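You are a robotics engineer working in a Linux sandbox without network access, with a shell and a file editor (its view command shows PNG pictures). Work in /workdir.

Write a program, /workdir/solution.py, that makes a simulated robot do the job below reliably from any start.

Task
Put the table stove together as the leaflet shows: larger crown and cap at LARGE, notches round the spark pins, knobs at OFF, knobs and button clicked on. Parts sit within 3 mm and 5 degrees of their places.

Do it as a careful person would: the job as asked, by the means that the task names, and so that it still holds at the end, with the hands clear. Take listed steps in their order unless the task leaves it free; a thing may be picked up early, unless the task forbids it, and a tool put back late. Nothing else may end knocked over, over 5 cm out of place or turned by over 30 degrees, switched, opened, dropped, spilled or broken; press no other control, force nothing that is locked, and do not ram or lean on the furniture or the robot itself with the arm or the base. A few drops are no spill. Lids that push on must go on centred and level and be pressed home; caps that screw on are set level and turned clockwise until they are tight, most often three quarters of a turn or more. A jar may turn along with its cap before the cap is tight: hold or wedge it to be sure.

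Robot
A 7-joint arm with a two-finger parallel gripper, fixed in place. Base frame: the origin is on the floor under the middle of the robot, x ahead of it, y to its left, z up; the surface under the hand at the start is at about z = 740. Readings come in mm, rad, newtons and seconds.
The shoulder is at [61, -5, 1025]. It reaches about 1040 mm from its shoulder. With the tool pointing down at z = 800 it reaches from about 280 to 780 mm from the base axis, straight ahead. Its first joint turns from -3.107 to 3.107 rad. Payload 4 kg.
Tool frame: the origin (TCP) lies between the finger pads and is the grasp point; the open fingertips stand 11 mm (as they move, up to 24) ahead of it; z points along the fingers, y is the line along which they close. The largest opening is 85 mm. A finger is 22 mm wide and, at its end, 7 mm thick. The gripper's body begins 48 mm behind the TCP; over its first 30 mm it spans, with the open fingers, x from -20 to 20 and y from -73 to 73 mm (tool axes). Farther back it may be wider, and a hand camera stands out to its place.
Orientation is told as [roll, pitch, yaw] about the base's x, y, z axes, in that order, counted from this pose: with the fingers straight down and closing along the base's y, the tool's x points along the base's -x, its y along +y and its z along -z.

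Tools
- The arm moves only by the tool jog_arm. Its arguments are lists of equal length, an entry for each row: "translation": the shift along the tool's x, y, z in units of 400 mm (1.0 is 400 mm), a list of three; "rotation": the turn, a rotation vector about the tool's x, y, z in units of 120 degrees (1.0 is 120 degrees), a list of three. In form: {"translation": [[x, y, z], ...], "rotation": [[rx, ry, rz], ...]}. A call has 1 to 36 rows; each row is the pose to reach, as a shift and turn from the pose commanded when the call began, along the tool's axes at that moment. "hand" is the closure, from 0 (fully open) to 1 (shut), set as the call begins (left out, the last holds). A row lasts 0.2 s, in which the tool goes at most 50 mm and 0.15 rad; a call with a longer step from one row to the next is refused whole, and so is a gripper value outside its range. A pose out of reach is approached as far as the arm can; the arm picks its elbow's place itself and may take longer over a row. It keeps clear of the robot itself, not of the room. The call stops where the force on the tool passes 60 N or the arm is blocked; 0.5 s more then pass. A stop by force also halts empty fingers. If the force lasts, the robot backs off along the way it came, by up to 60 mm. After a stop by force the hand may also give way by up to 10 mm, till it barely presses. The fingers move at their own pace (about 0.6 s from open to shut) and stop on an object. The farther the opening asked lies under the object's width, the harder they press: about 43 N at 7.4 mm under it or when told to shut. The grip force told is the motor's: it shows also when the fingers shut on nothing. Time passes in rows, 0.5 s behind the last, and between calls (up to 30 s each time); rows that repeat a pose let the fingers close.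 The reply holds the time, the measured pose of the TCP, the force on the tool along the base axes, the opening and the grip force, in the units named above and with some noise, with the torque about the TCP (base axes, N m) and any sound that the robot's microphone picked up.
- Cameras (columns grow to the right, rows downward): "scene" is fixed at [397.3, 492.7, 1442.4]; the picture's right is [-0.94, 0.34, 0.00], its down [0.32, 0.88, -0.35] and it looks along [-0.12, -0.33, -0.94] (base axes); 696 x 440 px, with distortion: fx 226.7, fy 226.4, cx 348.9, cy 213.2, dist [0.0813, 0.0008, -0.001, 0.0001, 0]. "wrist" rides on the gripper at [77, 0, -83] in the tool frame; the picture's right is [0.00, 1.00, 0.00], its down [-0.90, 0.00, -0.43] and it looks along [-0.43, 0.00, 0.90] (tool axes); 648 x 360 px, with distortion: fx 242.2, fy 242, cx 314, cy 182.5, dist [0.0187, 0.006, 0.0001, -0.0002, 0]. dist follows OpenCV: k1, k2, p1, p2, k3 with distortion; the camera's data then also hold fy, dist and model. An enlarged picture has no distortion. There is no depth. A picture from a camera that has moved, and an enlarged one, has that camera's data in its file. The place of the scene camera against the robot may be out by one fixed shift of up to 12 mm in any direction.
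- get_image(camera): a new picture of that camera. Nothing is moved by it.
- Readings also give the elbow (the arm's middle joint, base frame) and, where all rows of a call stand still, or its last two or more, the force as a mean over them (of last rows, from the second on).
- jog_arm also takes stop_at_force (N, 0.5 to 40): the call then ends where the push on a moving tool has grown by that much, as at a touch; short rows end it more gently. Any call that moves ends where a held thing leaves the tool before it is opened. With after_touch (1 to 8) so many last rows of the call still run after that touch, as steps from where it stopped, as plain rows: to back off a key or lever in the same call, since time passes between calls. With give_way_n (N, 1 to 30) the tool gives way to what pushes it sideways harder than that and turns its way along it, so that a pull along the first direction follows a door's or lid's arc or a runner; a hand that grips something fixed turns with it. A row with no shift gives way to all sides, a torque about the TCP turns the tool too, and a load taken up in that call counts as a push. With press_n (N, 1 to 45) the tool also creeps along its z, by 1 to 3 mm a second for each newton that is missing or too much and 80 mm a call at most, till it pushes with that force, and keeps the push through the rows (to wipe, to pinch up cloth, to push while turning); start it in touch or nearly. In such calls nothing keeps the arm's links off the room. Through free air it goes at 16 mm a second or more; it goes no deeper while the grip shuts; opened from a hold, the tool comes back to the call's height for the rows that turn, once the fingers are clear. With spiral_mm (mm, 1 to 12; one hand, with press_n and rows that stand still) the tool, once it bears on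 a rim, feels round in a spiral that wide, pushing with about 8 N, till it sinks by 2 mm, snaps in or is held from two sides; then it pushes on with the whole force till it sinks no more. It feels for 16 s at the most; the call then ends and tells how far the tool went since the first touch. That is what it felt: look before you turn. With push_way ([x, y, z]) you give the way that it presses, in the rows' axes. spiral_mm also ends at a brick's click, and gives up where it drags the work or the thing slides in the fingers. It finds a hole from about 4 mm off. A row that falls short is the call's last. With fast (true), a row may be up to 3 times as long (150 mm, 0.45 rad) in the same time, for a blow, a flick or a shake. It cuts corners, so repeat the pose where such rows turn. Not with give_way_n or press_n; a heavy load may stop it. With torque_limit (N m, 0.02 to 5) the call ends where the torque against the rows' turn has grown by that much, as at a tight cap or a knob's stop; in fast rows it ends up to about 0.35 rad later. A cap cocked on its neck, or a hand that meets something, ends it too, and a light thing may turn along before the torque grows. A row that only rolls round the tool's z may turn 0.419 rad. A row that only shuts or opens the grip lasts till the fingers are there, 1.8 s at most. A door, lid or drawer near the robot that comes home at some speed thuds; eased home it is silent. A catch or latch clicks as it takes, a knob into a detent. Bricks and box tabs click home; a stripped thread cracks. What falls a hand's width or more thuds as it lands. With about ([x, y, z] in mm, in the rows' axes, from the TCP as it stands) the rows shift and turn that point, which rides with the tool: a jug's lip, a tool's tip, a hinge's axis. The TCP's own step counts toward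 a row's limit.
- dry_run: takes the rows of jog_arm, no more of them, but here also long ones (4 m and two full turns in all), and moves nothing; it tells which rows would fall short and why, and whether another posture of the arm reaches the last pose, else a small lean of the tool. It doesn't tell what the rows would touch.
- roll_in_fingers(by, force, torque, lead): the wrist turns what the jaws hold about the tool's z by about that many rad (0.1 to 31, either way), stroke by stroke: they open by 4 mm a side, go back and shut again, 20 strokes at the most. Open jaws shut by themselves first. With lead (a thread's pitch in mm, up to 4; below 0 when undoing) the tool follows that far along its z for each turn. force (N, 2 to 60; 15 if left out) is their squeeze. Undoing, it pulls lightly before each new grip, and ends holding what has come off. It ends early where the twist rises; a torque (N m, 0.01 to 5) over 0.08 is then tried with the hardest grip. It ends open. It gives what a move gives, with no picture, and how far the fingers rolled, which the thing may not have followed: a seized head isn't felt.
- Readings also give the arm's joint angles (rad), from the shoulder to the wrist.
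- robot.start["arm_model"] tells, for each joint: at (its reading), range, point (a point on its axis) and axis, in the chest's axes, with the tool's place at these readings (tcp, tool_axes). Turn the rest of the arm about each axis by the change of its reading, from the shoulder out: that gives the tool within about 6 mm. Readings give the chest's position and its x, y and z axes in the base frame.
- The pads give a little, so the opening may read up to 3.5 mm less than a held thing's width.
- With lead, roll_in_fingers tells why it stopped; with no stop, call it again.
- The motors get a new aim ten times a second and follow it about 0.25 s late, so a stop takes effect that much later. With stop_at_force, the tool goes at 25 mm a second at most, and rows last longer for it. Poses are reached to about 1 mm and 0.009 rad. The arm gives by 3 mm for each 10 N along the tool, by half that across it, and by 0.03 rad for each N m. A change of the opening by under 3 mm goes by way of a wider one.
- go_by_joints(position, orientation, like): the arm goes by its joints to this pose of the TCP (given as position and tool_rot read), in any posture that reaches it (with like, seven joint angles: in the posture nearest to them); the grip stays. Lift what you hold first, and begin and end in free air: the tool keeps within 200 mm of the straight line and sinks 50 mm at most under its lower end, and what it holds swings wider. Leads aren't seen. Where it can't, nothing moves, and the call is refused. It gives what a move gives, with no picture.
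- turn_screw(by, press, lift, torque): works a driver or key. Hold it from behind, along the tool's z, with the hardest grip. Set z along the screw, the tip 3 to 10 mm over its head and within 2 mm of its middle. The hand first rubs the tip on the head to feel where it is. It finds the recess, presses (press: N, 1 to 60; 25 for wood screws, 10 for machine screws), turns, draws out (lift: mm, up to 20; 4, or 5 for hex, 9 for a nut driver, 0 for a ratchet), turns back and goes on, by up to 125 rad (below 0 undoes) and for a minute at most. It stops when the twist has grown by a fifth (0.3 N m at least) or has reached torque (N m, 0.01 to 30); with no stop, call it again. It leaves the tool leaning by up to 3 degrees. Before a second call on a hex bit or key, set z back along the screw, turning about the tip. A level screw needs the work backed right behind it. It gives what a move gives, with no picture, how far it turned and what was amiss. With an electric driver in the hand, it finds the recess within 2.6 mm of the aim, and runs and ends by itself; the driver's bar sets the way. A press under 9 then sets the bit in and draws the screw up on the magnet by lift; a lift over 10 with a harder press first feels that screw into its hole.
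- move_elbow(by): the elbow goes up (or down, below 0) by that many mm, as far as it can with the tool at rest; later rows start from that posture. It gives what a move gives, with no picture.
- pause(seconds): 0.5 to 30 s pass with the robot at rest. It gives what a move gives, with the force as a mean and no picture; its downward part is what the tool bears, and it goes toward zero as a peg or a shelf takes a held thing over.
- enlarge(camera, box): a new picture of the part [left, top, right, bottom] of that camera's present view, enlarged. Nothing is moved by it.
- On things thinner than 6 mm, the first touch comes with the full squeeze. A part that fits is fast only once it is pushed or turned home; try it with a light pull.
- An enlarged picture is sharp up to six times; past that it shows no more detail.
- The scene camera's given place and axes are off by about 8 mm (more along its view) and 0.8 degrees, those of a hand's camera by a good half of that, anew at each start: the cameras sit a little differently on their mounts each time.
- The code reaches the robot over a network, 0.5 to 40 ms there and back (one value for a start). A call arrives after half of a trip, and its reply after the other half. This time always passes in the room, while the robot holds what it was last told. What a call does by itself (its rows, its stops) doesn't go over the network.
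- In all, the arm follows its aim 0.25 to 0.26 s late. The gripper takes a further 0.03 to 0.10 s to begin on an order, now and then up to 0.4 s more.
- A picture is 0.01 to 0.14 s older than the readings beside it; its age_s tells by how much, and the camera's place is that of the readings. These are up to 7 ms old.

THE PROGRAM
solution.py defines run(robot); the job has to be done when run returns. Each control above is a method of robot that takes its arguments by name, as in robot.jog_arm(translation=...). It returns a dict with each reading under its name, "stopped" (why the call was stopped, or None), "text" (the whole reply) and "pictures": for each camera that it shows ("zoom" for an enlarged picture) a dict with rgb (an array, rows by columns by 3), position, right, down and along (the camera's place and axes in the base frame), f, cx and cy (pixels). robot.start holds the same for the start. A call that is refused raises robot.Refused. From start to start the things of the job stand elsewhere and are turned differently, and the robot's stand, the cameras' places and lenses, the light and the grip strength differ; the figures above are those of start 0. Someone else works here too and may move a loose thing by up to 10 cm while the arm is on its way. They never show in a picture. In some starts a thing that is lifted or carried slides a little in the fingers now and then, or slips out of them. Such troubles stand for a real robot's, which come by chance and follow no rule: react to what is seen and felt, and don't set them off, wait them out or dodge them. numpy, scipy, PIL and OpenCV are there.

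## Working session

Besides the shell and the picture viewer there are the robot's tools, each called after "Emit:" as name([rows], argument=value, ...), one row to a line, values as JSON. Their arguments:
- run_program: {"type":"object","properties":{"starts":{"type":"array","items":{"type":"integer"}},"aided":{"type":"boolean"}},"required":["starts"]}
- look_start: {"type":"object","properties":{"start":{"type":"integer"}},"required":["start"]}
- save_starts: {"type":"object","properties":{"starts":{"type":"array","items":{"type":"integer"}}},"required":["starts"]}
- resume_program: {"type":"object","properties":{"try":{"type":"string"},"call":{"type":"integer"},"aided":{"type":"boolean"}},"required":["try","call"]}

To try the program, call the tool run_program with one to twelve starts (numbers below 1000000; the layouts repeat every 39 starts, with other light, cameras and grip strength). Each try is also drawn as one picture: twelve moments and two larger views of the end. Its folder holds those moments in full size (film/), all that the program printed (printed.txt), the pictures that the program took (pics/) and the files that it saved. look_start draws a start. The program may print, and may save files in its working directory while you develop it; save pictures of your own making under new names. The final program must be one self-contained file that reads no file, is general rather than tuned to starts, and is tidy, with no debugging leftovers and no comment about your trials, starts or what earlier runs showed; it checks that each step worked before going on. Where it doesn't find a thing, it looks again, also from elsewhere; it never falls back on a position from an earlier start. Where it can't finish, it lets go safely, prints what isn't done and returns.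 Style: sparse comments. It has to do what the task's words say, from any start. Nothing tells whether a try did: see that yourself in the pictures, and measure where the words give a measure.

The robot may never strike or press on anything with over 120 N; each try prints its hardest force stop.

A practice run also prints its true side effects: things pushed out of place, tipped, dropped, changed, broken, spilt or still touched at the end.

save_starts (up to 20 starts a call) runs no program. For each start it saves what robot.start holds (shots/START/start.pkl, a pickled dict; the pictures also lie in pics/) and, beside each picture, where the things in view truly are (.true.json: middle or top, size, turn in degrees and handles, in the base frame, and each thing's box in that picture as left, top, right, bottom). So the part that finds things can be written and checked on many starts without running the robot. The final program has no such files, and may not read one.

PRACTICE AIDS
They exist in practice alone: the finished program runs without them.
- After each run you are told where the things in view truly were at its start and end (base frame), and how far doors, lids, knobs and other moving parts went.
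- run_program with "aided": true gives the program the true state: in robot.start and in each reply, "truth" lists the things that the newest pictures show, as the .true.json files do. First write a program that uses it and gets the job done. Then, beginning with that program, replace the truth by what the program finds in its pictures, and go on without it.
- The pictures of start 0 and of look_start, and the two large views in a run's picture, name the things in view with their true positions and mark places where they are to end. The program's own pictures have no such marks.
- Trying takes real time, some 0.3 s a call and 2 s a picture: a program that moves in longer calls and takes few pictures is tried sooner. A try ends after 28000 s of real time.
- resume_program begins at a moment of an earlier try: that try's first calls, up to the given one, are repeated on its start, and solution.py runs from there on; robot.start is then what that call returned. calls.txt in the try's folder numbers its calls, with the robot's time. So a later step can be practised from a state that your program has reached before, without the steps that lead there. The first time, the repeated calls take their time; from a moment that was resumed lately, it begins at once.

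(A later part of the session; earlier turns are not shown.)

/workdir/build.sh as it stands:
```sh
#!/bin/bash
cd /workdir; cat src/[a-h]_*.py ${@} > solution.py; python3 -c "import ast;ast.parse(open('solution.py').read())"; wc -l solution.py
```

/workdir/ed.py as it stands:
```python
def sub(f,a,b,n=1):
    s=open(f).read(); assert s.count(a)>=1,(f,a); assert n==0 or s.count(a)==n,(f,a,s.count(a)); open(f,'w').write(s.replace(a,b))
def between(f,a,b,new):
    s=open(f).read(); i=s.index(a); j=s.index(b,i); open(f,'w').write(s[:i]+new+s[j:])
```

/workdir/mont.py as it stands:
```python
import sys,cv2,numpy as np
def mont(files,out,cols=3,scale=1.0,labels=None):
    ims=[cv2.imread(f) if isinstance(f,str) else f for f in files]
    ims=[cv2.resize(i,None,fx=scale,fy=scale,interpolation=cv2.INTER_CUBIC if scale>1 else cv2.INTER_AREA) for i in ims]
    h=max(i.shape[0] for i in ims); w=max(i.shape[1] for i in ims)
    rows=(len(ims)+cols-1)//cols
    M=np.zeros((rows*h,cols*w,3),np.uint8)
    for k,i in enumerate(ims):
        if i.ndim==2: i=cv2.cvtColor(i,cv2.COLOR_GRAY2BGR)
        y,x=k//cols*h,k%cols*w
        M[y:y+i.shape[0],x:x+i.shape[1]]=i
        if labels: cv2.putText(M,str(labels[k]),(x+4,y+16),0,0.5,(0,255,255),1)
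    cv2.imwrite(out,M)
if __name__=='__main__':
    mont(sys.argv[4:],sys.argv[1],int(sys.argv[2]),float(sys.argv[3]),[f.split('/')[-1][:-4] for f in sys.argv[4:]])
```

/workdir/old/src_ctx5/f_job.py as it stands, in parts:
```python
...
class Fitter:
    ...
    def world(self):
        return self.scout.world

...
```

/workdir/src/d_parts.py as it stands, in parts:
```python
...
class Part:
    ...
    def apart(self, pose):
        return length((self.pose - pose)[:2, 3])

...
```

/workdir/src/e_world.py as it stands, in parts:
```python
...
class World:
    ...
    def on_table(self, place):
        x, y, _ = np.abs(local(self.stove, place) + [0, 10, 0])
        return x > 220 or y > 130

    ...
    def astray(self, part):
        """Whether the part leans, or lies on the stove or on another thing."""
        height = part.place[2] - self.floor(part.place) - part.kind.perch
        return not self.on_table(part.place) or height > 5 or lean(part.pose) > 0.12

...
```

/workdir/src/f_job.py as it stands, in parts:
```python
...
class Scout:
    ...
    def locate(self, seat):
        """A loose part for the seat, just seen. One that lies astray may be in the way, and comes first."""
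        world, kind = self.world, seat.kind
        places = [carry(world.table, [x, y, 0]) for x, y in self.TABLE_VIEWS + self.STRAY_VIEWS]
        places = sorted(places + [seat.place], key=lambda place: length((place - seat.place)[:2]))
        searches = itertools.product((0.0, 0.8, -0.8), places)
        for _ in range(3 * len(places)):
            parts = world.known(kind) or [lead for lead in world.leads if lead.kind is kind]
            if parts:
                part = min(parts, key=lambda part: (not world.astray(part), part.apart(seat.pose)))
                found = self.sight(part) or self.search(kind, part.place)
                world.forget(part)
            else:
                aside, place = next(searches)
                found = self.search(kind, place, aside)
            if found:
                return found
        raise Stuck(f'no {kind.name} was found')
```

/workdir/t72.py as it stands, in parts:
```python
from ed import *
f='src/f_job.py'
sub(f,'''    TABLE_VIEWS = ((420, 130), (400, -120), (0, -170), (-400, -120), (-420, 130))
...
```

```bash
cd /workdir && python3 - <<'E'
from ed import *
sub('src/f_job.py','''One that lies astray may be in the way, and comes first.''','''One that lies on the stove is in the way, and comes first.''')
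sub('src/f_job.py','''(not world.astray(part), part.apart(seat.pose))''','''(world.on_table(part.place), part.apart(seat.pose))''')
E
ls runs | head -12 | tr '\n' ' '; for r in $(ls runs | head -4); do echo $r $(ls runs/$r/pics 2>/dev/null | grep png | head -30 | tr '\n' ' '); done; ls v | grep -i leaf
```

```text
002_start1 004_start0 005_start0 006_start0 007_start0 008_start0 008_start22 008_start37 008_start6 009_start0 010_start0 011_start0 002_start1 000_scene.png 000_wrist.png
004_start0 000_scene.png 000_wrist.png 002_wrist.png 003_zoom.png 004_zoom.png 005_zoom.png 006_zoom.png 008_wrist.png 009_zoom.png 010_zoom.png 011_zoom.png 012_zoom.png
005_start0 000_scene.png 000_wrist.png 002_wrist.png 003_zoom.png 004_zoom.png 005_zoom.png 006_zoom.png 012_zoom.png 016_zoom.png 021_zoom.png 026_zoom.png 030_zoom.png 035_zoom.png 040_zoom.png 044_zoom.png 049_zoom.png 054_zoom.png 058_zoom.png 063_zoom.png 068_zoom.png 073_zoom.png 077_zoom.png 082_zoom.png 087_zoom.png 092_zoom.png 097_zoom.png 102_zoom.png
006_start0 000_scene.png 000_wrist.png
```

```bash
cd /workdir && python3 mont.py v/a.png 2 1.1 runs/004_start0/pics/00[3456]_zoom.png
```

```text
(no output)
```

View /workdir/v/a.png

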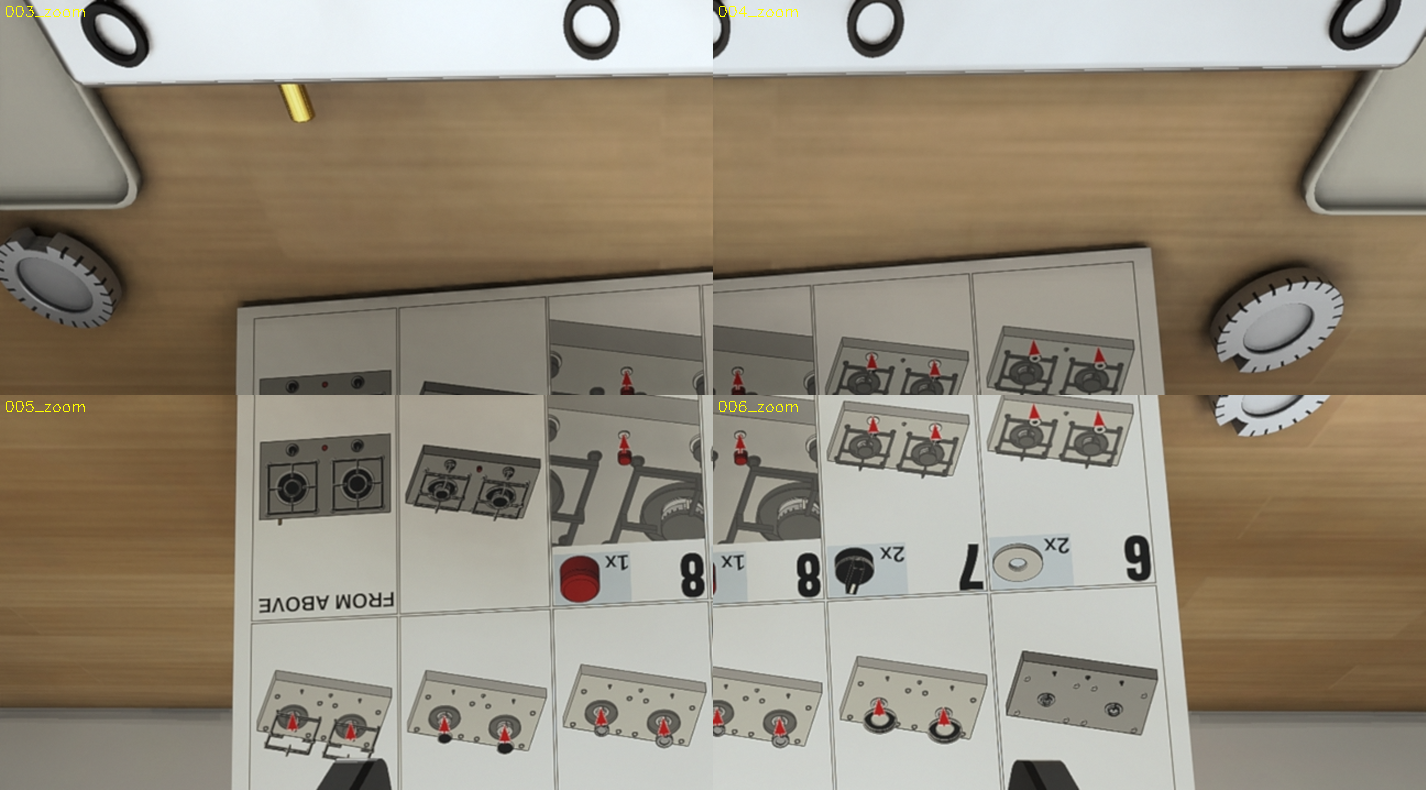

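```bash
cd /workdir && ./build.sh && python3 lint.py; rm -rf old/src_048; cp -r src old/src_048; cp solution.py old/solution_048.py
```

```text
2011 solution.py
unused local find_sheet row 1154
unused def run
unused local turned_as_seen view 872
```

Emit:
run_program(starts=[200,201,202,203,204,205,206,207,208,209,210,211])

```text
start 200: the program ran to its end; ended at 677 s after 489 calls; force stops 0; side effects: none; picture: runs/048_start200/film.png
truly, at the start (base frame, mm): table stove middle [465.0, 28.0, 780.0], turned -92.0 degrees; drip pan middle [369.0, 512.0, 751.0], turned -17.0 degrees; large notched crown middle [711.0, 348.0, 750.0], turned -96.0 degrees; large flame cap middle [493.0, 327.0, 750.0], turned -90.0 degrees; square pan support middle [541.0, 477.0, 767.0], turned -90.0 degrees; knob bezel middle [405.0, 320.0, 753.0], turned -90.0 degrees; drip pan middle [361.0, -440.0, 751.0], turned -90.0 degrees; small notched crown middle [680.0, -254.0, 750.0], turned 173.0 degrees; small flame cap middle [508.0, -247.0, 750.0], turned 163.0 degrees; square pan support middle [547.0, -408.0, 767.0], turned 92.0 degrees; knob bezel middle [405.0, -260.0, 753.0], turned -90.0 degrees; pointer knob middle [351.0, 393.0, 756.0], turned -21.0 degrees; pointer knob middle [331.0, -241.0, 756.0], turned 42.0 degrees; spark button middle [433.0, -348.0, 751.0], turned 50.0 degrees; stove leaflet middle [793.0, 12.0, 873.0], turned -98.0 degrees; small burner tray middle [465.0, -365.0, 745.0], turned -90.0 degrees
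truly, at the end (base frame, mm): table stove middle [465.0, 28.0, 780.0], turned -92.0 degrees; drip pan middle [489.0, 138.0, 802.0], turned -68.0 degrees; large notched crown middle [488.0, 138.0, 813.0], turned 177.0 degrees; large flame cap middle [488.0, 138.0, 825.0], turned -118.0 degrees; square pan support middle [489.0, 139.0, 818.0], turned -92.0 degrees; knob bezel middle [362.0, 141.0, 797.0], turned -152.0 degrees; drip pan middle [482.0, -82.0, 802.0], turned -42.0 degrees; small notched crown middle [482.0, -82.0, 813.0], turned -179.0 degrees; small flame cap middle [483.0, -83.0, 825.0], turned -121.0 degrees; square pan support middle [482.0, -83.0, 818.0], turned 88.0 degrees; knob bezel middle [355.0, -79.0, 797.0], turned -102.0 degrees; pointer knob middle [361.0, 142.0, 813.0], turned -91.0 degrees; pointer knob middle [355.0, -78.0, 813.0], turned -92.0 degrees; spark button middle [358.0, 32.0, 805.0], turned 100.0 degrees; stove leaflet middle [793.0, 12.0, 873.0], turned -98.0 degrees
Trying again: the arm was stopped on its way: stopped in row 2: the held thing left the tool; the commanded pose is now the measured one.
Trying again: the large cap slipped out of the fingers.
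Trying again: the small cap does not sit right.
The stove is put together.

start 201: the program ran to its end; ended at 539 s after 403 calls; force stops 0; side effects: none; picture: runs/048_start201/film.png
truly, at the start (base frame, mm): table stove middle [410.0, 382.0, 780.0], turned -45.0 degrees; drip pan middle [8.0, 644.0, 751.0], turned -45.0 degrees; large notched crown middle [350.0, 766.0, 750.0], turned 15.0 degrees; large flame cap middle [172.0, 643.0, 750.0], turned -155.0 degrees; square pan support middle [99.0, 821.0, 766.0], turned -34.0 degrees; knob bezel middle [166.0, 548.0, 753.0], turned -45.0 degrees; drip pan middle [672.0, -21.0, 751.0], turned -45.0 degrees; small notched crown middle [771.0, 335.0, 750.0], turned -44.0 degrees; small flame cap middle [680.0, 242.0, 750.0], turned 124.0 degrees; square pan support middle [783.0, 123.0, 767.0], turned -45.0 degrees; knob bezel middle [576.0, 138.0, 753.0], turned -45.0 degrees; pointer knob middle [76.0, 530.0, 756.0], turned -133.0 degrees; pointer knob middle [528.0, 90.0, 756.0], turned -15.0 degrees; spark button middle [569.0, 51.0, 751.0], turned 84.0 degrees; small burner tray middle [693.0, 106.0, 745.0], turned -45.0 degrees
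truly, at the end (base frame, mm): table stove middle [410.0, 382.0, 780.0], turned -45.0 degrees; drip pan middle [347.0, 473.0, 802.0], turned -141.0 degrees; large notched crown middle [346.0, 473.0, 813.0], turned -135.0 degrees; large flame cap middle [346.0, 473.0, 825.0], turned 110.0 degrees; square pan support middle [346.0, 473.0, 818.0], turned -45.0 degrees; knob bezel middle [257.0, 384.0, 797.0], turned -80.0 degrees; drip pan middle [503.0, 318.0, 802.0], turned 1.0 degrees; small notched crown middle [502.0, 318.0, 813.0], turned -135.0 degrees; small flame cap middle [501.0, 317.0, 825.0], turned -161.0 degrees; square pan support middle [501.0, 319.0, 818.0], turned -45.0 degrees; knob bezel middle [412.0, 228.0, 797.0], turned -51.0 degrees; pointer knob middle [257.0, 384.0, 813.0], turned -45.0 degrees; pointer knob middle [412.0, 228.0, 813.0], turned -45.0 degrees; spark button middle [334.0, 306.0, 805.0], turned 90.0 degrees
Trying again: the large crown is not where it was seen.
Trying again: the arm was stopped on its way: stopped in row 8: the held thing left the tool; the commanded pose is now the measured one.
The stove is put together.

start 202: the program ran to its end; ended at 468 s after 341 calls; force stops 0; side effects: none; picture: runs/048_start202/film.png
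truly, at the start (base frame, mm): table stove middle [475.0, 35.0, 780.0], turned -89.0 degrees; drip pan middle [364.0, 464.0, 751.0], turned -45.0 degrees; large notched crown middle [608.0, 337.0, 754.0], turned 135.0 degrees; large flame cap middle [493.0, 327.0, 750.0], turned -90.0 degrees; square pan support middle [541.0, 477.0, 767.0], turned -90.0 degrees; knob bezel middle [405.0, 320.0, 753.0], turned -90.0 degrees; drip pan middle [361.0, -424.0, 751.0], turned 109.0 degrees; small notched crown middle [585.0, -267.0, 754.0], turned -145.0 degrees; small flame cap middle [493.0, -267.0, 750.0], turned -90.0 degrees; square pan support middle [541.0, -417.0, 767.0], turned -90.0 degrees; knob bezel middle [405.0, -260.0, 753.0], turned -90.0 degrees; pointer knob middle [288.0, 150.0, 752.0], turned 75.0 degrees; pointer knob middle [284.0, -113.0, 752.0], turned -151.0 degrees; spark button middle [304.0, -311.0, 751.0], turned 42.0 degrees; small burner tray middle [465.0, -365.0, 745.0], turned -90.0 degrees
truly, at the end (base frame, mm): table stove middle [475.0, 35.0, 780.0], turned -89.0 degrees; drip pan middle [493.0, 146.0, 802.0], turned -32.0 degrees; large notched crown middle [493.0, 146.0, 813.0], turned -179.0 degrees; large flame cap middle [493.0, 147.0, 825.0], turned -120.0 degrees; square pan support middle [494.0, 145.0, 818.0], turned -89.0 degrees; knob bezel middle [367.0, 144.0, 797.0], turned -159.0 degrees; drip pan middle [496.0, -73.0, 802.0], turned 108.0 degrees; small notched crown middle [497.0, -74.0, 813.0], turned -180.0 degrees; small flame cap middle [497.0, -74.0, 825.0], turned -39.0 degrees; square pan support middle [497.0, -74.0, 818.0], turned -89.0 degrees; knob bezel middle [370.0, -75.0, 797.0], turned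 -49.0 degrees; pointer knob middle [367.0, 144.0, 813.0], turned -89.0 degrees; pointer knob middle [369.0, -76.0, 813.0], turned -89.0 degrees; spark button middle [368.0, 34.0, 805.0], turned 115.0 degrees; stove leaflet middle [754.0, 43.0, 873.0], turned -92.0 degrees
The stove is put together.

start 203: the program ran to its end; ended at 479 s after 341 calls; force stops 0; side effects: none; picture: runs/048_start203/film.png
truly, at the start (base frame, mm): table stove middle [385.0, 30.0, 780.0], turned -91.0 degrees; drip pan middle [330.0, 514.0, 751.0], turned -96.0 degrees; large notched crown middle [688.0, 311.0, 750.0], turned 35.0 degrees; large flame cap middle [443.0, 327.0, 750.0], turned -90.0 degrees; square pan support middle [491.0, 477.0, 767.0], turned -90.0 degrees; knob bezel middle [355.0, 320.0, 753.0], turned -90.0 degrees; drip pan middle [301.0, -436.0, 751.0], turned -91.0 degrees; small notched crown middle [621.0, -248.0, 750.0], turned 122.0 degrees; small flame cap middle [436.0, -266.0, 750.0], turned -91.0 degrees; square pan support middle [481.0, -417.0, 767.0], turned -91.0 degrees; knob bezel middle [348.0, -257.0, 753.0], turned -91.0 degrees; pointer knob middle [281.0, 365.0, 756.0], turned -163.0 degrees; pointer knob middle [280.0, -255.0, 756.0], turned -61.0 degrees; spark button middle [346.0, -344.0, 751.0], turned 37.0 degrees; small burner tray middle [406.0, -363.0, 745.0], turned -91.0 degrees
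truly, at the end (base frame, mm): table stove middle [385.0, 30.0, 780.0], turned -91.0 degrees; drip pan middle [407.0, 140.0, 802.0], turned -158.0 degrees; large notched crown middle [407.0, 140.0, 813.0], turned 179.0 degrees; large flame cap middle [407.0, 140.0, 825.0], turned -121.0 degrees; square pan support middle [408.0, 139.0, 818.0], turned -91.0 degrees; knob bezel middle [280.0, 142.0, 797.0], turned -97.0 degrees; drip pan middle [403.0, -80.0, 802.0], turned -41.0 degrees; small notched crown middle [403.0, -80.0, 813.0], turned 179.0 degrees; small flame cap middle [404.0, -80.0, 825.0], turned -53.0 degrees; square pan support middle [403.0, -80.0, 818.0], turned -91.0 degrees; knob bezel middle [276.0, -78.0, 797.0], turned -22.0 degrees; pointer knob middle [280.0, 142.0, 813.0], turned -91.0 degrees; pointer knob middle [276.0, -78.0, 813.0], turned -91.0 degrees; spark button middle [278.0, 32.0, 805.0], turned 98.0 degrees; stove leaflet middle [679.0, 32.0, 873.0], turned -89.0 degrees
The stove is put together.

start 204: the program ran to its end; ended at 525 s after 376 calls; force stops 0; side effects: none; picture: runs/048_start204/film.png
truly, at the start (base frame, mm): table stove middle [395.0, 433.0, 780.0], turned -46.0 degrees; drip pan middle [17.0, 629.0, 751.0], turned -117.0 degrees; large notched crown middle [290.0, 718.0, 754.0], turned 62.0 degrees; large flame cap middle [188.0, 651.0, 750.0], turned -45.0 degrees; square pan support middle [85.0, 816.0, 766.0], turned 41.0 degrees; knob bezel middle [131.0, 583.0, 753.0], turned -45.0 degrees; drip pan middle [637.0, 15.0, 751.0], turned -45.0 degrees; small notched crown middle [653.0, 289.0, 754.0], turned -127.0 degrees; small flame cap middle [641.0, 173.0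, 750.0], turned -42.0 degrees; square pan support middle [808.0, 124.0, 766.0], turned -140.0 degrees; knob bezel middle [541.0, 173.0, 753.0], turned -45.0 degrees; pointer knob middle [144.0, 387.0, 752.0], turned 76.0 degrees; pointer knob middle [497.0, 87.0, 756.0], turned -42.0 degrees; spark button middle [561.0, 56.0, 751.0], turned -10.0 degrees; small burner tray middle [658.0, 141.0, 745.0], turned -45.0 degrees
truly, at the end (base frame, mm): table stove middle [395.0, 433.0, 780.0], turned -46.0 degrees; drip pan middle [334.0, 526.0, 802.0], turned -163.0 degrees; large notched crown middle [333.0, 527.0, 813.0], turned -136.0 degrees; large flame cap middle [334.0, 527.0, 825.0], turned -80.0 degrees; square pan support middle [334.0, 526.0, 818.0], turned 44.0 degrees; knob bezel middle [242.0, 438.0, 797.0], turned -110.0 degrees; drip pan middle [485.0, 367.0, 802.0], turned -10.0 degrees; small notched crown middle [485.0, 368.0, 813.0], turned -136.0 degrees; small flame cap middle [485.0, 368.0, 825.0], turned -18.0 degrees; square pan support middle [485.0, 368.0, 818.0], turned -136.0 degrees; knob bezel middle [394.0, 280.0, 797.0], turned 49.0 degrees; pointer knob middle [241.0, 438.0, 813.0], turned -46.0 degrees; pointer knob middle [393.0, 279.0, 813.0], turned -46.0 degrees; spark button middle [317.0, 359.0, 805.0], turned 12.0 degrees; stove leaflet middle [608.0, 679.0, 873.0], turned -47.0 degrees
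Trying again: the small crown does not sit right.
The stove is put together.

start 205: the program ran to its end; ended at 502 s after 353 calls; force stops 0; side effects: none; picture: runs/048_start205/film.png
truly, at the start (base frame, mm): table stove middle [411.0, 136.0, 780.0], turned -89.0 degrees; drip pan middle [311.0, 600.0, 751.0], turned -90.0 degrees; large notched crown middle [615.0, 398.0, 751.0], turned -26.0 degrees; large flame cap middle [441.0, 443.0, 750.0], turned 98.0 degrees; square pan support middle [491.0, 577.0, 767.0], turned -90.0 degrees; knob bezel middle [355.0, 420.0, 753.0], turned -90.0 degrees; drip pan middle [311.0, -340.0, 751.0], turned -90.0 degrees; small notched crown middle [633.0, -155.0, 750.0], turned -49.0 degrees; small flame cap middle [497.0, -176.0, 750.0], turned -52.0 degrees; square pan support middle [506.0, -388.0, 766.0], turned -11.0 degrees; knob bezel middle [355.0, -160.0, 753.0], turned -90.0 degrees; pointer knob middle [351.0, 489.0, 756.0], turned 118.0 degrees; pointer knob middle [287.0, -160.0, 756.0], turned -60.0 degrees; spark button middle [342.0, -256.0, 751.0], turned 25.0 degrees; small burner tray middle [415.0, -265.0, 745.0], turned -90.0 degrees
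truly, at the end (base frame, mm): table stove middle [411.0, 136.0, 780.0], turned -89.0 degrees; drip pan middle [430.0, 246.0, 802.0], turned -138.0 degrees; large notched crown middle [430.0, 247.0, 813.0], turned -179.0 degrees; large flame cap middle [431.0, 247.0, 825.0], turned 82.0 degrees; square pan support middle [428.0, 247.0, 818.0], turned -179.0 degrees; knob bezel middle [302.0, 244.0, 797.0], turned -138.0 degrees; drip pan middle [434.0, 26.0, 802.0], turned 19.0 degrees; small notched crown middle [433.0, 26.0, 813.0], turned -180.0 degrees; small flame cap middle [434.0, 25.0, 825.0], turned -19.0 degrees; square pan support middle [433.0, 26.0, 818.0], turned 1.0 degrees; knob bezel middle [306.0, 24.0, 797.0], turned -39.0 degrees; pointer knob middle [302.0, 244.0, 813.0], turned -89.0 degrees; pointer knob middle [306.0, 24.0, 813.0], turned -88.0 degrees; spark button middle [304.0, 134.0, 805.0], turned 64.0 degrees; stove leaflet middle [730.0, 133.0, 873.0], turned -90.0 degrees
The stove is put together.

start 206: the program ran to its end; ended at 512 s after 369 calls; force stops 0; side effects: none; picture: runs/048_start206/film.png
truly, at the start (base frame, mm): table stove middle [449.0, -68.0, 780.0], turned -93.0 degrees; drip pan middle [361.0, 400.0, 751.0], turned -90.0 degrees; large notched crown middle [657.0, 217.0, 751.0], turned -56.0 degrees; large flame cap middle [493.0, 227.0, 750.0], turned -90.0 degrees; square pan support middle [541.0, 377.0, 767.0], turned -90.0 degrees; knob bezel middle [405.0, 220.0, 753.0], turned -90.0 degrees; drip pan middle [361.0, -540.0, 751.0], turned -90.0 degrees; small notched crown middle [664.0, -338.0, 751.0], turned 69.0 degrees; small flame cap middle [493.0, -367.0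, 750.0], turned -90.0 degrees; square pan support middle [541.0, -517.0, 767.0], turned -90.0 degrees; knob bezel middle [405.0, -360.0, 753.0], turned -90.0 degrees; pointer knob middle [354.0, 296.0, 756.0], turned 86.0 degrees; pointer knob middle [311.0, -338.0, 756.0], turned -40.0 degrees; spark button middle [425.0, -454.0, 751.0], turned 59.0 degrees; stove leaflet middle [806.0, -76.0, 873.0], turned -91.0 degrees
truly, at the end (base frame, mm): table stove middle [449.0, -68.0, 780.0], turned -93.0 degrees; drip pan middle [474.0, 41.0, 802.0], turned -138.0 degrees; large notched crown middle [475.0, 41.0, 813.0], turned 177.0 degrees; large flame cap middle [475.0, 42.0, 825.0], turned -140.0 degrees; square pan support middle [475.0, 41.0, 818.0], turned -93.0 degrees; knob bezel middle [347.0, 47.0, 797.0], turned -173.0 degrees; drip pan middle [463.0, -178.0, 802.0], turned -37.0 degrees; small notched crown middle [463.0, -179.0, 813.0], turned 177.0 degrees; small flame cap middle [463.0, -180.0, 825.0], turned -63.0 degrees; square pan support middle [464.0, -179.0, 818.0], turned -93.0 degrees; knob bezel middle [337.0, -172.0, 797.0], turned -32.0 degrees; pointer knob middle [347.0, 47.0, 813.0], turned -93.0 degrees; pointer knob middle [336.0, -172.0, 813.0], turned -93.0 degrees; spark button middle [342.0, -63.0, 805.0], turned 95.0 degrees; stove leaflet middle [806.0, -76.0, 873.0], turned -91.0 degrees
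Trying again: the small crown is not between the fingers.
The stove is put together.

start 207: the program ran to its end; ended at 481 s after 346 calls; force stops 0; side effects: none; picture: runs/048_start207/film.png
truly, at the start (base frame, mm): table stove middle [459.0, 79.0, 780.0], turned -88.0 degrees; drip pan middle [362.0, 548.0, 751.0], turned -90.0 degrees; large notched crown middle [570.0, 381.0, 754.0], turned -10.0 degrees; large flame cap middle [495.0, 376.0, 750.0], turned -90.0 degrees; square pan support middle [542.0, 526.0, 767.0], turned -90.0 degrees; knob bezel middle [407.0, 368.0, 753.0], turned -90.0 degrees; drip pan middle [360.0, -379.0, 751.0], turned 39.0 degrees; small notched crown middle [613.0, -232.0, 754.0], turned 50.0 degrees; small flame cap middle [473.0, -225.0, 750.0], turned -7.0 degrees; square pan support middle [541.0, -367.0, 767.0], turned -90.0 degrees; knob bezel middle [405.0, -210.0, 753.0], turned -90.0 degrees; pointer knob middle [328.0, 430.0, 756.0], turned 105.0 degrees; pointer knob middle [267.0, -108.0, 752.0], turned 98.0 degrees; spark button middle [400.0, -275.0, 751.0], turned -108.0 degrees; stove leaflet middle [796.0, 173.0, 873.0], turned -79.0 degrees; large burner tray middle [466.0, 473.0, 745.0], turned -90.0 degrees
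truly, at the end (base frame, mm): table stove middle [459.0, 79.0, 780.0], turned -88.0 degrees; drip pan middle [474.0, 189.0, 802.0], turned -136.0 degrees; large notched crown middle [474.0, 190.0, 813.0], turned -178.0 degrees; large flame cap middle [475.0, 190.0, 825.0], turned -118.0 degrees; square pan support middle [475.0, 189.0, 818.0], turned -87.0 degrees; knob bezel middle [348.0, 184.0, 797.0], turned -147.0 degrees; drip pan middle [484.0, -31.0, 802.0], turned 93.0 degrees; small notched crown middle [483.0, -31.0, 813.0], turned -177.0 degrees; small flame cap middle [482.0, -31.0, 825.0], turned 34.0 degrees; square pan support middle [484.0, -29.0, 818.0], turned -88.0 degrees; knob bezel middle [356.0, -36.0, 797.0], turned -47.0 degrees; pointer knob middle [348.0, 184.0, 813.0], turned -88.0 degrees; pointer knob middle [357.0, -35.0, 813.0], turned -88.0 degrees; spark button middle [353.0, 74.0, 805.0], turned -57.0 degrees; stove leaflet middle [796.0, 173.0, 873.0], turned -79.0 degrees
The stove is put together.

start 208: the program ran to its end; ended at 456 s after 342 calls; force stops 0; side effects: none; picture: runs/048_start208/film.png
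truly, at the start (base frame, mm): table stove middle [476.0, 132.0, 780.0], turned -92.0 degrees; drip pan middle [361.0, 600.0, 751.0], turned -90.0 degrees; large notched crown middle [577.0, 466.0, 754.0], turned -53.0 degrees; large flame cap middle [493.0, 427.0, 750.0], turned -90.0 degrees; square pan support middle [537.0, 655.0, 766.0], turned 73.0 degrees; knob bezel middle [405.0, 420.0, 753.0], turned -90.0 degrees; drip pan middle [361.0, -340.0, 751.0], turned -90.0 degrees; small notched crown middle [674.0, -165.0, 750.0], turned -179.0 degrees; small flame cap middle [493.0, -167.0, 750.0], turned -90.0 degrees; square pan support middle [523.0, -382.0, 766.0], turned 179.0 degrees; knob bezel middle [405.0, -160.0, 753.0], turned -90.0 degrees; pointer knob middle [279.0, 322.0, 752.0], turned 36.0 degrees; pointer knob middle [337.0, -160.0, 756.0], turned -60.0 degrees; spark button middle [410.0, -238.0, 751.0], turned 74.0 degrees; small burner tray middle [465.0, -265.0, 745.0], turned -90.0 degrees
truly, at the end (base frame, mm): table stove middle [476.0, 132.0, 780.0], turned -92.0 degrees; drip pan middle [499.0, 241.0, 802.0], turned -133.0 degrees; large notched crown middle [499.0, 241.0, 813.0], turned 177.0 degrees; large flame cap middle [499.0, 240.0, 825.0], turned -122.0 degrees; square pan support middle [499.0, 242.0, 818.0], turned -2.0 degrees; knob bezel middle [373.0, 246.0, 797.0], turned -142.0 degrees; drip pan middle [491.0, 21.0, 802.0], turned -43.0 degrees; small notched crown middle [491.0, 21.0, 813.0], turned 178.0 degrees; small flame cap middle [492.0, 21.0, 825.0], turned -32.0 degrees; square pan support middle [492.0, 22.0, 818.0], turned 178.0 degrees; knob bezel middle [364.0, 26.0, 797.0], turned -82.0 degrees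; pointer knob middle [373.0, 246.0, 813.0], turned -92.0 degrees; pointer knob middle [364.0, 27.0, 813.0], turned -92.0 degrees; spark button middle [369.0, 137.0, 805.0], turned 119.0 degrees; stove leaflet middle [758.0, 173.0, 873.0], turned -90.0 degrees
Trying again: the knob is not where it was seen.
The stove is put together.

start 209: the program ran to its end; ended at 458 s after 344 calls; force stops 0; side effects: none; picture: runs/048_start209/film.png
truly, at the start (base frame, mm): table stove middle [492.0, -73.0, 780.0], turned -91.0 degrees; drip pan middle [353.0, 370.0, 751.0], turned 53.0 degrees; large notched crown middle [680.0, 236.0, 750.0], turned 49.0 degrees; large flame cap middle [553.0, 215.0, 750.0], turned -143.0 degrees; square pan support middle [541.0, 377.0, 767.0], turned -90.0 degrees; knob bezel middle [405.0, 220.0, 753.0], turned -90.0 degrees; drip pan middle [361.0, -540.0, 751.0], turned -90.0 degrees; small notched crown middle [683.0, -350.0, 750.0], turned -56.0 degrees; small flame cap middle [546.0, -361.0, 750.0], turned -164.0 degrees; square pan support middle [541.0, -517.0, 767.0], turned -90.0 degrees; knob bezel middle [405.0, -360.0, 753.0], turned -90.0 degrees; pointer knob middle [314.0, 243.0, 756.0], turned -97.0 degrees; pointer knob middle [337.0, -360.0, 756.0], turned -60.0 degrees; spark button middle [342.0, -417.0, 751.0], turned 114.0 degrees; small burner tray middle [465.0, -465.0, 745.0], turned -90.0 degrees
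truly, at the end (base frame, mm): table stove middle [492.0, -73.0, 780.0], turned -91.0 degrees; drip pan middle [513.0, 36.0, 802.0], turned 51.0 degrees; large notched crown middle [513.0, 36.0, 813.0], turned 179.0 degrees; large flame cap middle [514.0, 36.0, 825.0], turned 156.0 degrees; square pan support middle [514.0, 36.0, 818.0], turned -91.0 degrees; knob bezel middle [387.0, 38.0, 797.0], turned -171.0 degrees; drip pan middle [511.0, -184.0, 802.0], turned -40.0 degrees; small notched crown middle [511.0, -184.0, 813.0], turned 179.0 degrees; small flame cap middle [511.0, -185.0, 825.0], turned -124.0 degrees; square pan support middle [511.0, -183.0, 818.0], turned -91.0 degrees; knob bezel middle [384.0, -182.0, 797.0], turned -31.0 degrees; pointer knob middle [387.0, 39.0, 813.0], turned -91.0 degrees; pointer knob middle [383.0, -181.0, 813.0], turned -91.0 degrees; spark button middle [385.0, -71.0, 805.0], turned 151.0 degrees; stove leaflet middle [793.0, -81.0, 873.0], turned -94.0 degrees
The stove is put together.

start 210: the program ran to its end; ended at 460 s after 351 calls; force stops 0; side effects: none; picture: runs/048_start210/film.png
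truly, at the start (base frame, mm): table stove middle [375.0, 346.0, 780.0], turned -45.0 degrees; drip pan middle [-13.0, 576.0, 751.0], turned 43.0 degrees; large notched crown middle [387.0, 705.0, 750.0], turned -132.0 degrees; large flame cap middle [177.0, 592.0, 750.0], turned -50.0 degrees; square pan support middle [50.0, 766.0, 766.0], turned -151.0 degrees; knob bezel middle [131.0, 513.0, 753.0], turned -45.0 degrees; drip pan middle [637.0, -56.0, 751.0], turned -45.0 degrees; small notched crown middle [640.0, 235.0, 754.0], turned -33.0 degrees; small flame cap middle [608.0, 160.0, 750.0], turned -45.0 degrees; square pan support middle [748.0, 88.0, 767.0], turned -45.0 degrees; knob bezel middle [541.0, 103.0, 753.0], turned -45.0 degrees; pointer knob middle [106.0, 376.0, 752.0], turned -44.0 degrees; pointer knob middle [480.0, 29.0, 756.0], turned 83.0 degrees; spark button middle [536.0, 6.0, 751.0], turned 55.0 degrees
truly, at the end (base frame, mm): table stove middle [375.0, 346.0, 780.0], turned -45.0 degrees; drip pan middle [312.0, 438.0, 802.0], turned 60.0 degrees; large notched crown middle [311.0, 438.0, 813.0], turned -135.0 degrees; large flame cap middle [311.0, 439.0, 825.0], turned -66.0 degrees; square pan support middle [311.0, 438.0, 818.0], turned -135.0 degrees; knob bezel middle [221.0, 349.0, 797.0], turned -80.0 degrees; drip pan middle [467.0, 282.0, 802.0], turned 1.0 degrees; small notched crown middle [467.0, 283.0, 813.0], turned -135.0 degrees; small flame cap middle [468.0, 284.0, 825.0], turned 0.0 degrees; square pan support middle [467.0, 283.0, 818.0], turned -45.0 degrees; knob bezel middle [377.0, 193.0, 797.0], turned -39.0 degrees; pointer knob middle [221.0, 349.0, 813.0], turned -45.0 degrees; pointer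 knob middle [377.0, 193.0, 813.0], turned -45.0 degrees; spark button middle [299.0, 271.0, 805.0], turned 80.0 degrees; stove leaflet middle [663.0, 509.0, 873.0], turned -41.0 degrees
Trying again: the large crown is not between the fingers.
The stove is put together.

start 211: the program ran to its end; ended at 467 s after 339 calls; force stops 0; side effects: none; picture: runs/048_start211/film.png
truly, at the start (base frame, mm): table stove middle [491.0, -21.0, 780.0], turned -93.0 degrees; drip pan middle [361.0, 450.0, 751.0], turned -90.0 degrees; large notched crown middle [691.0, 272.0, 750.0], turned 158.0 degrees; large flame cap middle [493.0, 277.0, 750.0], turned -90.0 degrees; square pan support middle [541.0, 427.0, 767.0], turned -90.0 degrees; knob bezel middle [405.0, 270.0, 753.0], turned -90.0 degrees; drip pan middle [351.0, -483.0, 751.0], turned -75.0 degrees; small notched crown middle [652.0, -316.0, 751.0], turned 35.0 degrees; small flame cap middle [518.0, -324.0, 750.0], turned -167.0 degrees; square pan support middle [541.0, -467.0, 767.0], turned -90.0 degrees; knob bezel middle [405.0, -310.0, 753.0], turned -90.0 degrees; pointer knob middle [339.0, 332.0, 756.0], turned -122.0 degrees; pointer knob middle [407.0, -358.0, 756.0], turned -89.0 degrees; spark button middle [330.0, -390.0, 751.0], turned -175.0 degrees; small burner tray middle [465.0, -415.0, 745.0], turned -90.0 degrees
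truly, at the end (base frame, mm): table stove middle [491.0, -21.0, 780.0], turned -93.0 degrees; drip pan middle [517.0, 87.0, 802.0], turned -133.0 degrees; large notched crown middle [517.0, 87.0, 813.0], turned 177.0 degrees; large flame cap middle [517.0, 87.0, 825.0], turned -135.0 degrees; square pan support middle [517.0, 87.0, 818.0], turned -93.0 degrees; knob bezel middle [390.0, 95.0, 797.0], turned -163.0 degrees; drip pan middle [505.0, -133.0, 802.0], turned 31.0 degrees; small notched crown middle [505.0, -133.0, 813.0], turned 176.0 degrees; small flame cap middle [504.0, -132.0, 825.0], turned -140.0 degrees; square pan support middle [505.0, -132.0, 818.0], turned -93.0 degrees; knob bezel middle [378.0, -126.0, 797.0], turned -23.0 degrees; pointer knob middle [390.0, 95.0, 813.0], turned -93.0 degrees; pointer knob middle [378.0, -125.0, 813.0], turned -93.0 degrees; spark button middle [384.0, -15.0, 805.0], turned -138.0 degrees; stove leaflet middle [808.0, -77.0, 873.0], turned -87.0 degrees
The stove is put together.
```

```bash
cd /workdir && cmp solution.py old/solution_048.py && echo same && wc -l solution.py && python3 lint.py; grep -nE "open\(|pickle|truth|\.json|imwrite|imread|np\.save|np\.load" solution.py; grep -n "#" solution.py | head -60; ls
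```

```text
same
2011 solution.py
unused local find_sheet row 1154
unused def run
unused local turned_as_seen view 872
1895:    def reopen(self, crown, cap):
1908:            self.reopen(world.crown_under(seat), part)
23:# ---------------------------------------------------------------- geometry
116:# ---------------------------------------------------------------- arm
216:    GIVE = np.array([0.15, 0.15, 0.3])      # mm for each newton along the tool's axes
334:# ---------------------------------------------------------------- pictures
336:# Weights of red, green and blue, and an offset, that make a thing of this colour stand out dark.
561:    crests *= np.clip(110 / (profile[:, 2:-2] + 18), 1, 4)      # in the dark, a small step counts for more
629:    RAY = 0.17      # the line of sight that is used, off the tool's z: clear of the fingers
664:# ---------------------------------------------------------------- the stove
738:# ---------------------------------------------------------------- the parts
833:TOPPLED = 0.95          # a part that leans more is set upright before it is fitted
841:    period = 0.0            # the turn after which it looks the same; 0 if round
842:    contrast = 1.6          # how much lighter than its dark points its light points are at least
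843:    plain = 0.45            # the least score of a fit in its seat
846:    covered = False         # whether another part goes on top of it
847:    felt = False            # whether its height in the seat has to be felt, as a picture does not tell it
848:    thin = False            # whether, seen edge-on, it looks like any bar or rim
849:    perch = 0.0             # how high over the tray it is kept
850:    sway = 0.01             # how far it may roll between the fingers
851:    swing = 0.08            # how far it may swing between them, where its looks can tell
852:    toppled = None          # its shape on its side or upside down
853:    slopes = (1.57, 2.0, 2.4)   # the leans at which it is looked for when it lies astray
854:    spins = (0.0,)          # the turns about its axis that change that shape
1142:# ---------------------------------------------------------------- the table and what stands on it
1145:TABLE_END = 640.0       # farther to the side of the stove, there may be a wall
1146:TABLE_EDGE = 200.0      # the table surely goes this far in front of a tray's middle
1221:        self.perches, self.snags = [], []       # where bezels were kept; tool poses that the arm failed to get to
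1310:        # Till the leaflet has been seen, the hand keeps out of the whole room behind the stove.
1412:# ---------------------------------------------------------------- finding things
1415:CRUISE = 66.0           # height over the stove's plate that clears everything on it
1416:SURE, LIKELY = 0.58, 0.4    # scores of a fit in an enlarged picture
1494:        heights = (tools[:, 2, 3] + lifts - np.abs(along - along[:, None])).max(1)      # ramps of 45 degrees
1554:            least -= 0.15       # it shows poorly over the black drip pan
1640:# ---------------------------------------------------------------- handling
1643:SQUEEZE = 13.0          # an opening this far under a part's width gives the hardest grip
1693:        self.shaken = set()     # filled seats near which something has gone wrong
1804:        if 2.2 < proud() < 12 and not isinstance(load.kind, Cap):     # rubbing a cap would turn its crown
1813:        if isinstance(load.kind, Crown) and abs(askew) > 0.02:        # rubbing may turn the hand
1944:                self.scout.get_bearings()       # the bare stove may have been moved
2008:    except Exception as reason:     # whatever it was, the hand has to end empty and clear
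ba1.py
base.py
build.sh
data.py
dev.py
dr.py
e1.py
e2.py
ed.py
kin.py
lg.sh
lint.py
meas.py
mk_survey.py
mont.py
o0.txt
o1.txt
old
pics
rp.py
runs
shots
sl.py
solution.py
src
start0
survey.pkl
t1.py
t10.py
t11.py
t12.py
t13.py
t14.py
t15.py
t16.py
t17.py
t18.py
t19.py
t2.py
t20.py
t21.py
t22.py
t23.py
t24.py
t25.py
t26.py
t27.py
t28.py
t29.py
t3.py
t30.py
t31.py
t32.py
t33.py
t34.py
t35.py
t36.py
t37.py
t38.py
t39.py
t4.py
t40.py
t41.py
t42.py
t43.py
t44.py
t45.py
t46.py
t47.py
t48.py
t49.py
t5.py
t50.py
t51.py
t52.py
t53.py
t54.py
t55.py
t56.py
t57.py
t58.py
t59.py
t6.py
t60.py
t61.py
t62.py
t63.py
t64.py
t65.py
t66.py
t67.py
t68.py
t69.py
t7.py
t70.py
t71.py
t72.py
t73.py
t74.py
t75.py
t76.py
t77.py
t78.py
t79.py
t8.py
t9.py
tab2.py
v
vis0.py
```

```bash
cd /workdir && cat meas.py | head -80; ls -d */ | head -40
```

```text
import numpy as np,sys
# per line: start | stove x y yaw | then x y z yaw for pan crown cap support (large), the same (small), 2 bezels, 2 knobs, button
def check(text):
    for l in text.strip().split('\n'):
        n=np.array(l.replace('|',' ').replace(';',' ').split(),float); s,(x,y,a),p=int(n[0]),n[1:4],n[4:].reshape(13,4)
        best=None
        for da in np.arange(-.5,.51,.1):   # the stove's turn is told in whole degrees
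            t=np.radians(a+da); R=np.array([[np.cos(t),-np.sin(t)],[np.sin(t),np.cos(t)]]); q=(p[:,:2]-[x,y])@R
            want=np.array([[-110,20]]*4+[[110,20]]*4+[[110*np.sign(q[k,0]),-107] for k in range(8,12)]+[[0,-107]])
            z=np.array([802,813,825,818]*2+[797,797,813,813,805])
            e=np.sqrt(((q-want)**2).sum(1)+(p[:,2]-z)**2)
            if best is None or (e**2).sum()<(best**2).sum(): best=e
        w=lambda d,per:abs((d+per/2)%per-per/2)
        ang=[w(p[k,3]-a+90,360) for k in (1,5)]+[w(p[k,3]-a,90) for k in (3,7)]+[w(p[k,3]-a,360) for k in (10,11)]
        print(s,'worst mm %.1f'%best.max(),'worst deg %.0f'%max(ang),'OK' if best.max()<3 and max(ang)<5 else 'FAIL')
if __name__=='__main__': check(sys.stdin.read())
old/
pics/
runs/
shots/
src/
start0/
v/
```

```bash
cd /workdir && ls runs | tail -16; d=$(ls -d runs/* | tail -1); ls $d | head -30; find $d -maxdepth 2 -name "*.txt" -o -maxdepth 2 -name "*.json" | grep -v pics | head -20
```

```text
047_start196
047_start197
047_start198
047_start199
048_start200
048_start201
048_start202
048_start203
048_start204
048_start205
048_start206
048_start207
048_start208
048_start209
048_start210
048_start211
calls.txt
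film
film.png
pics
printed.txt
solution.py
runs/048_start211/calls.txt
runs/048_start211/printed.txt
```

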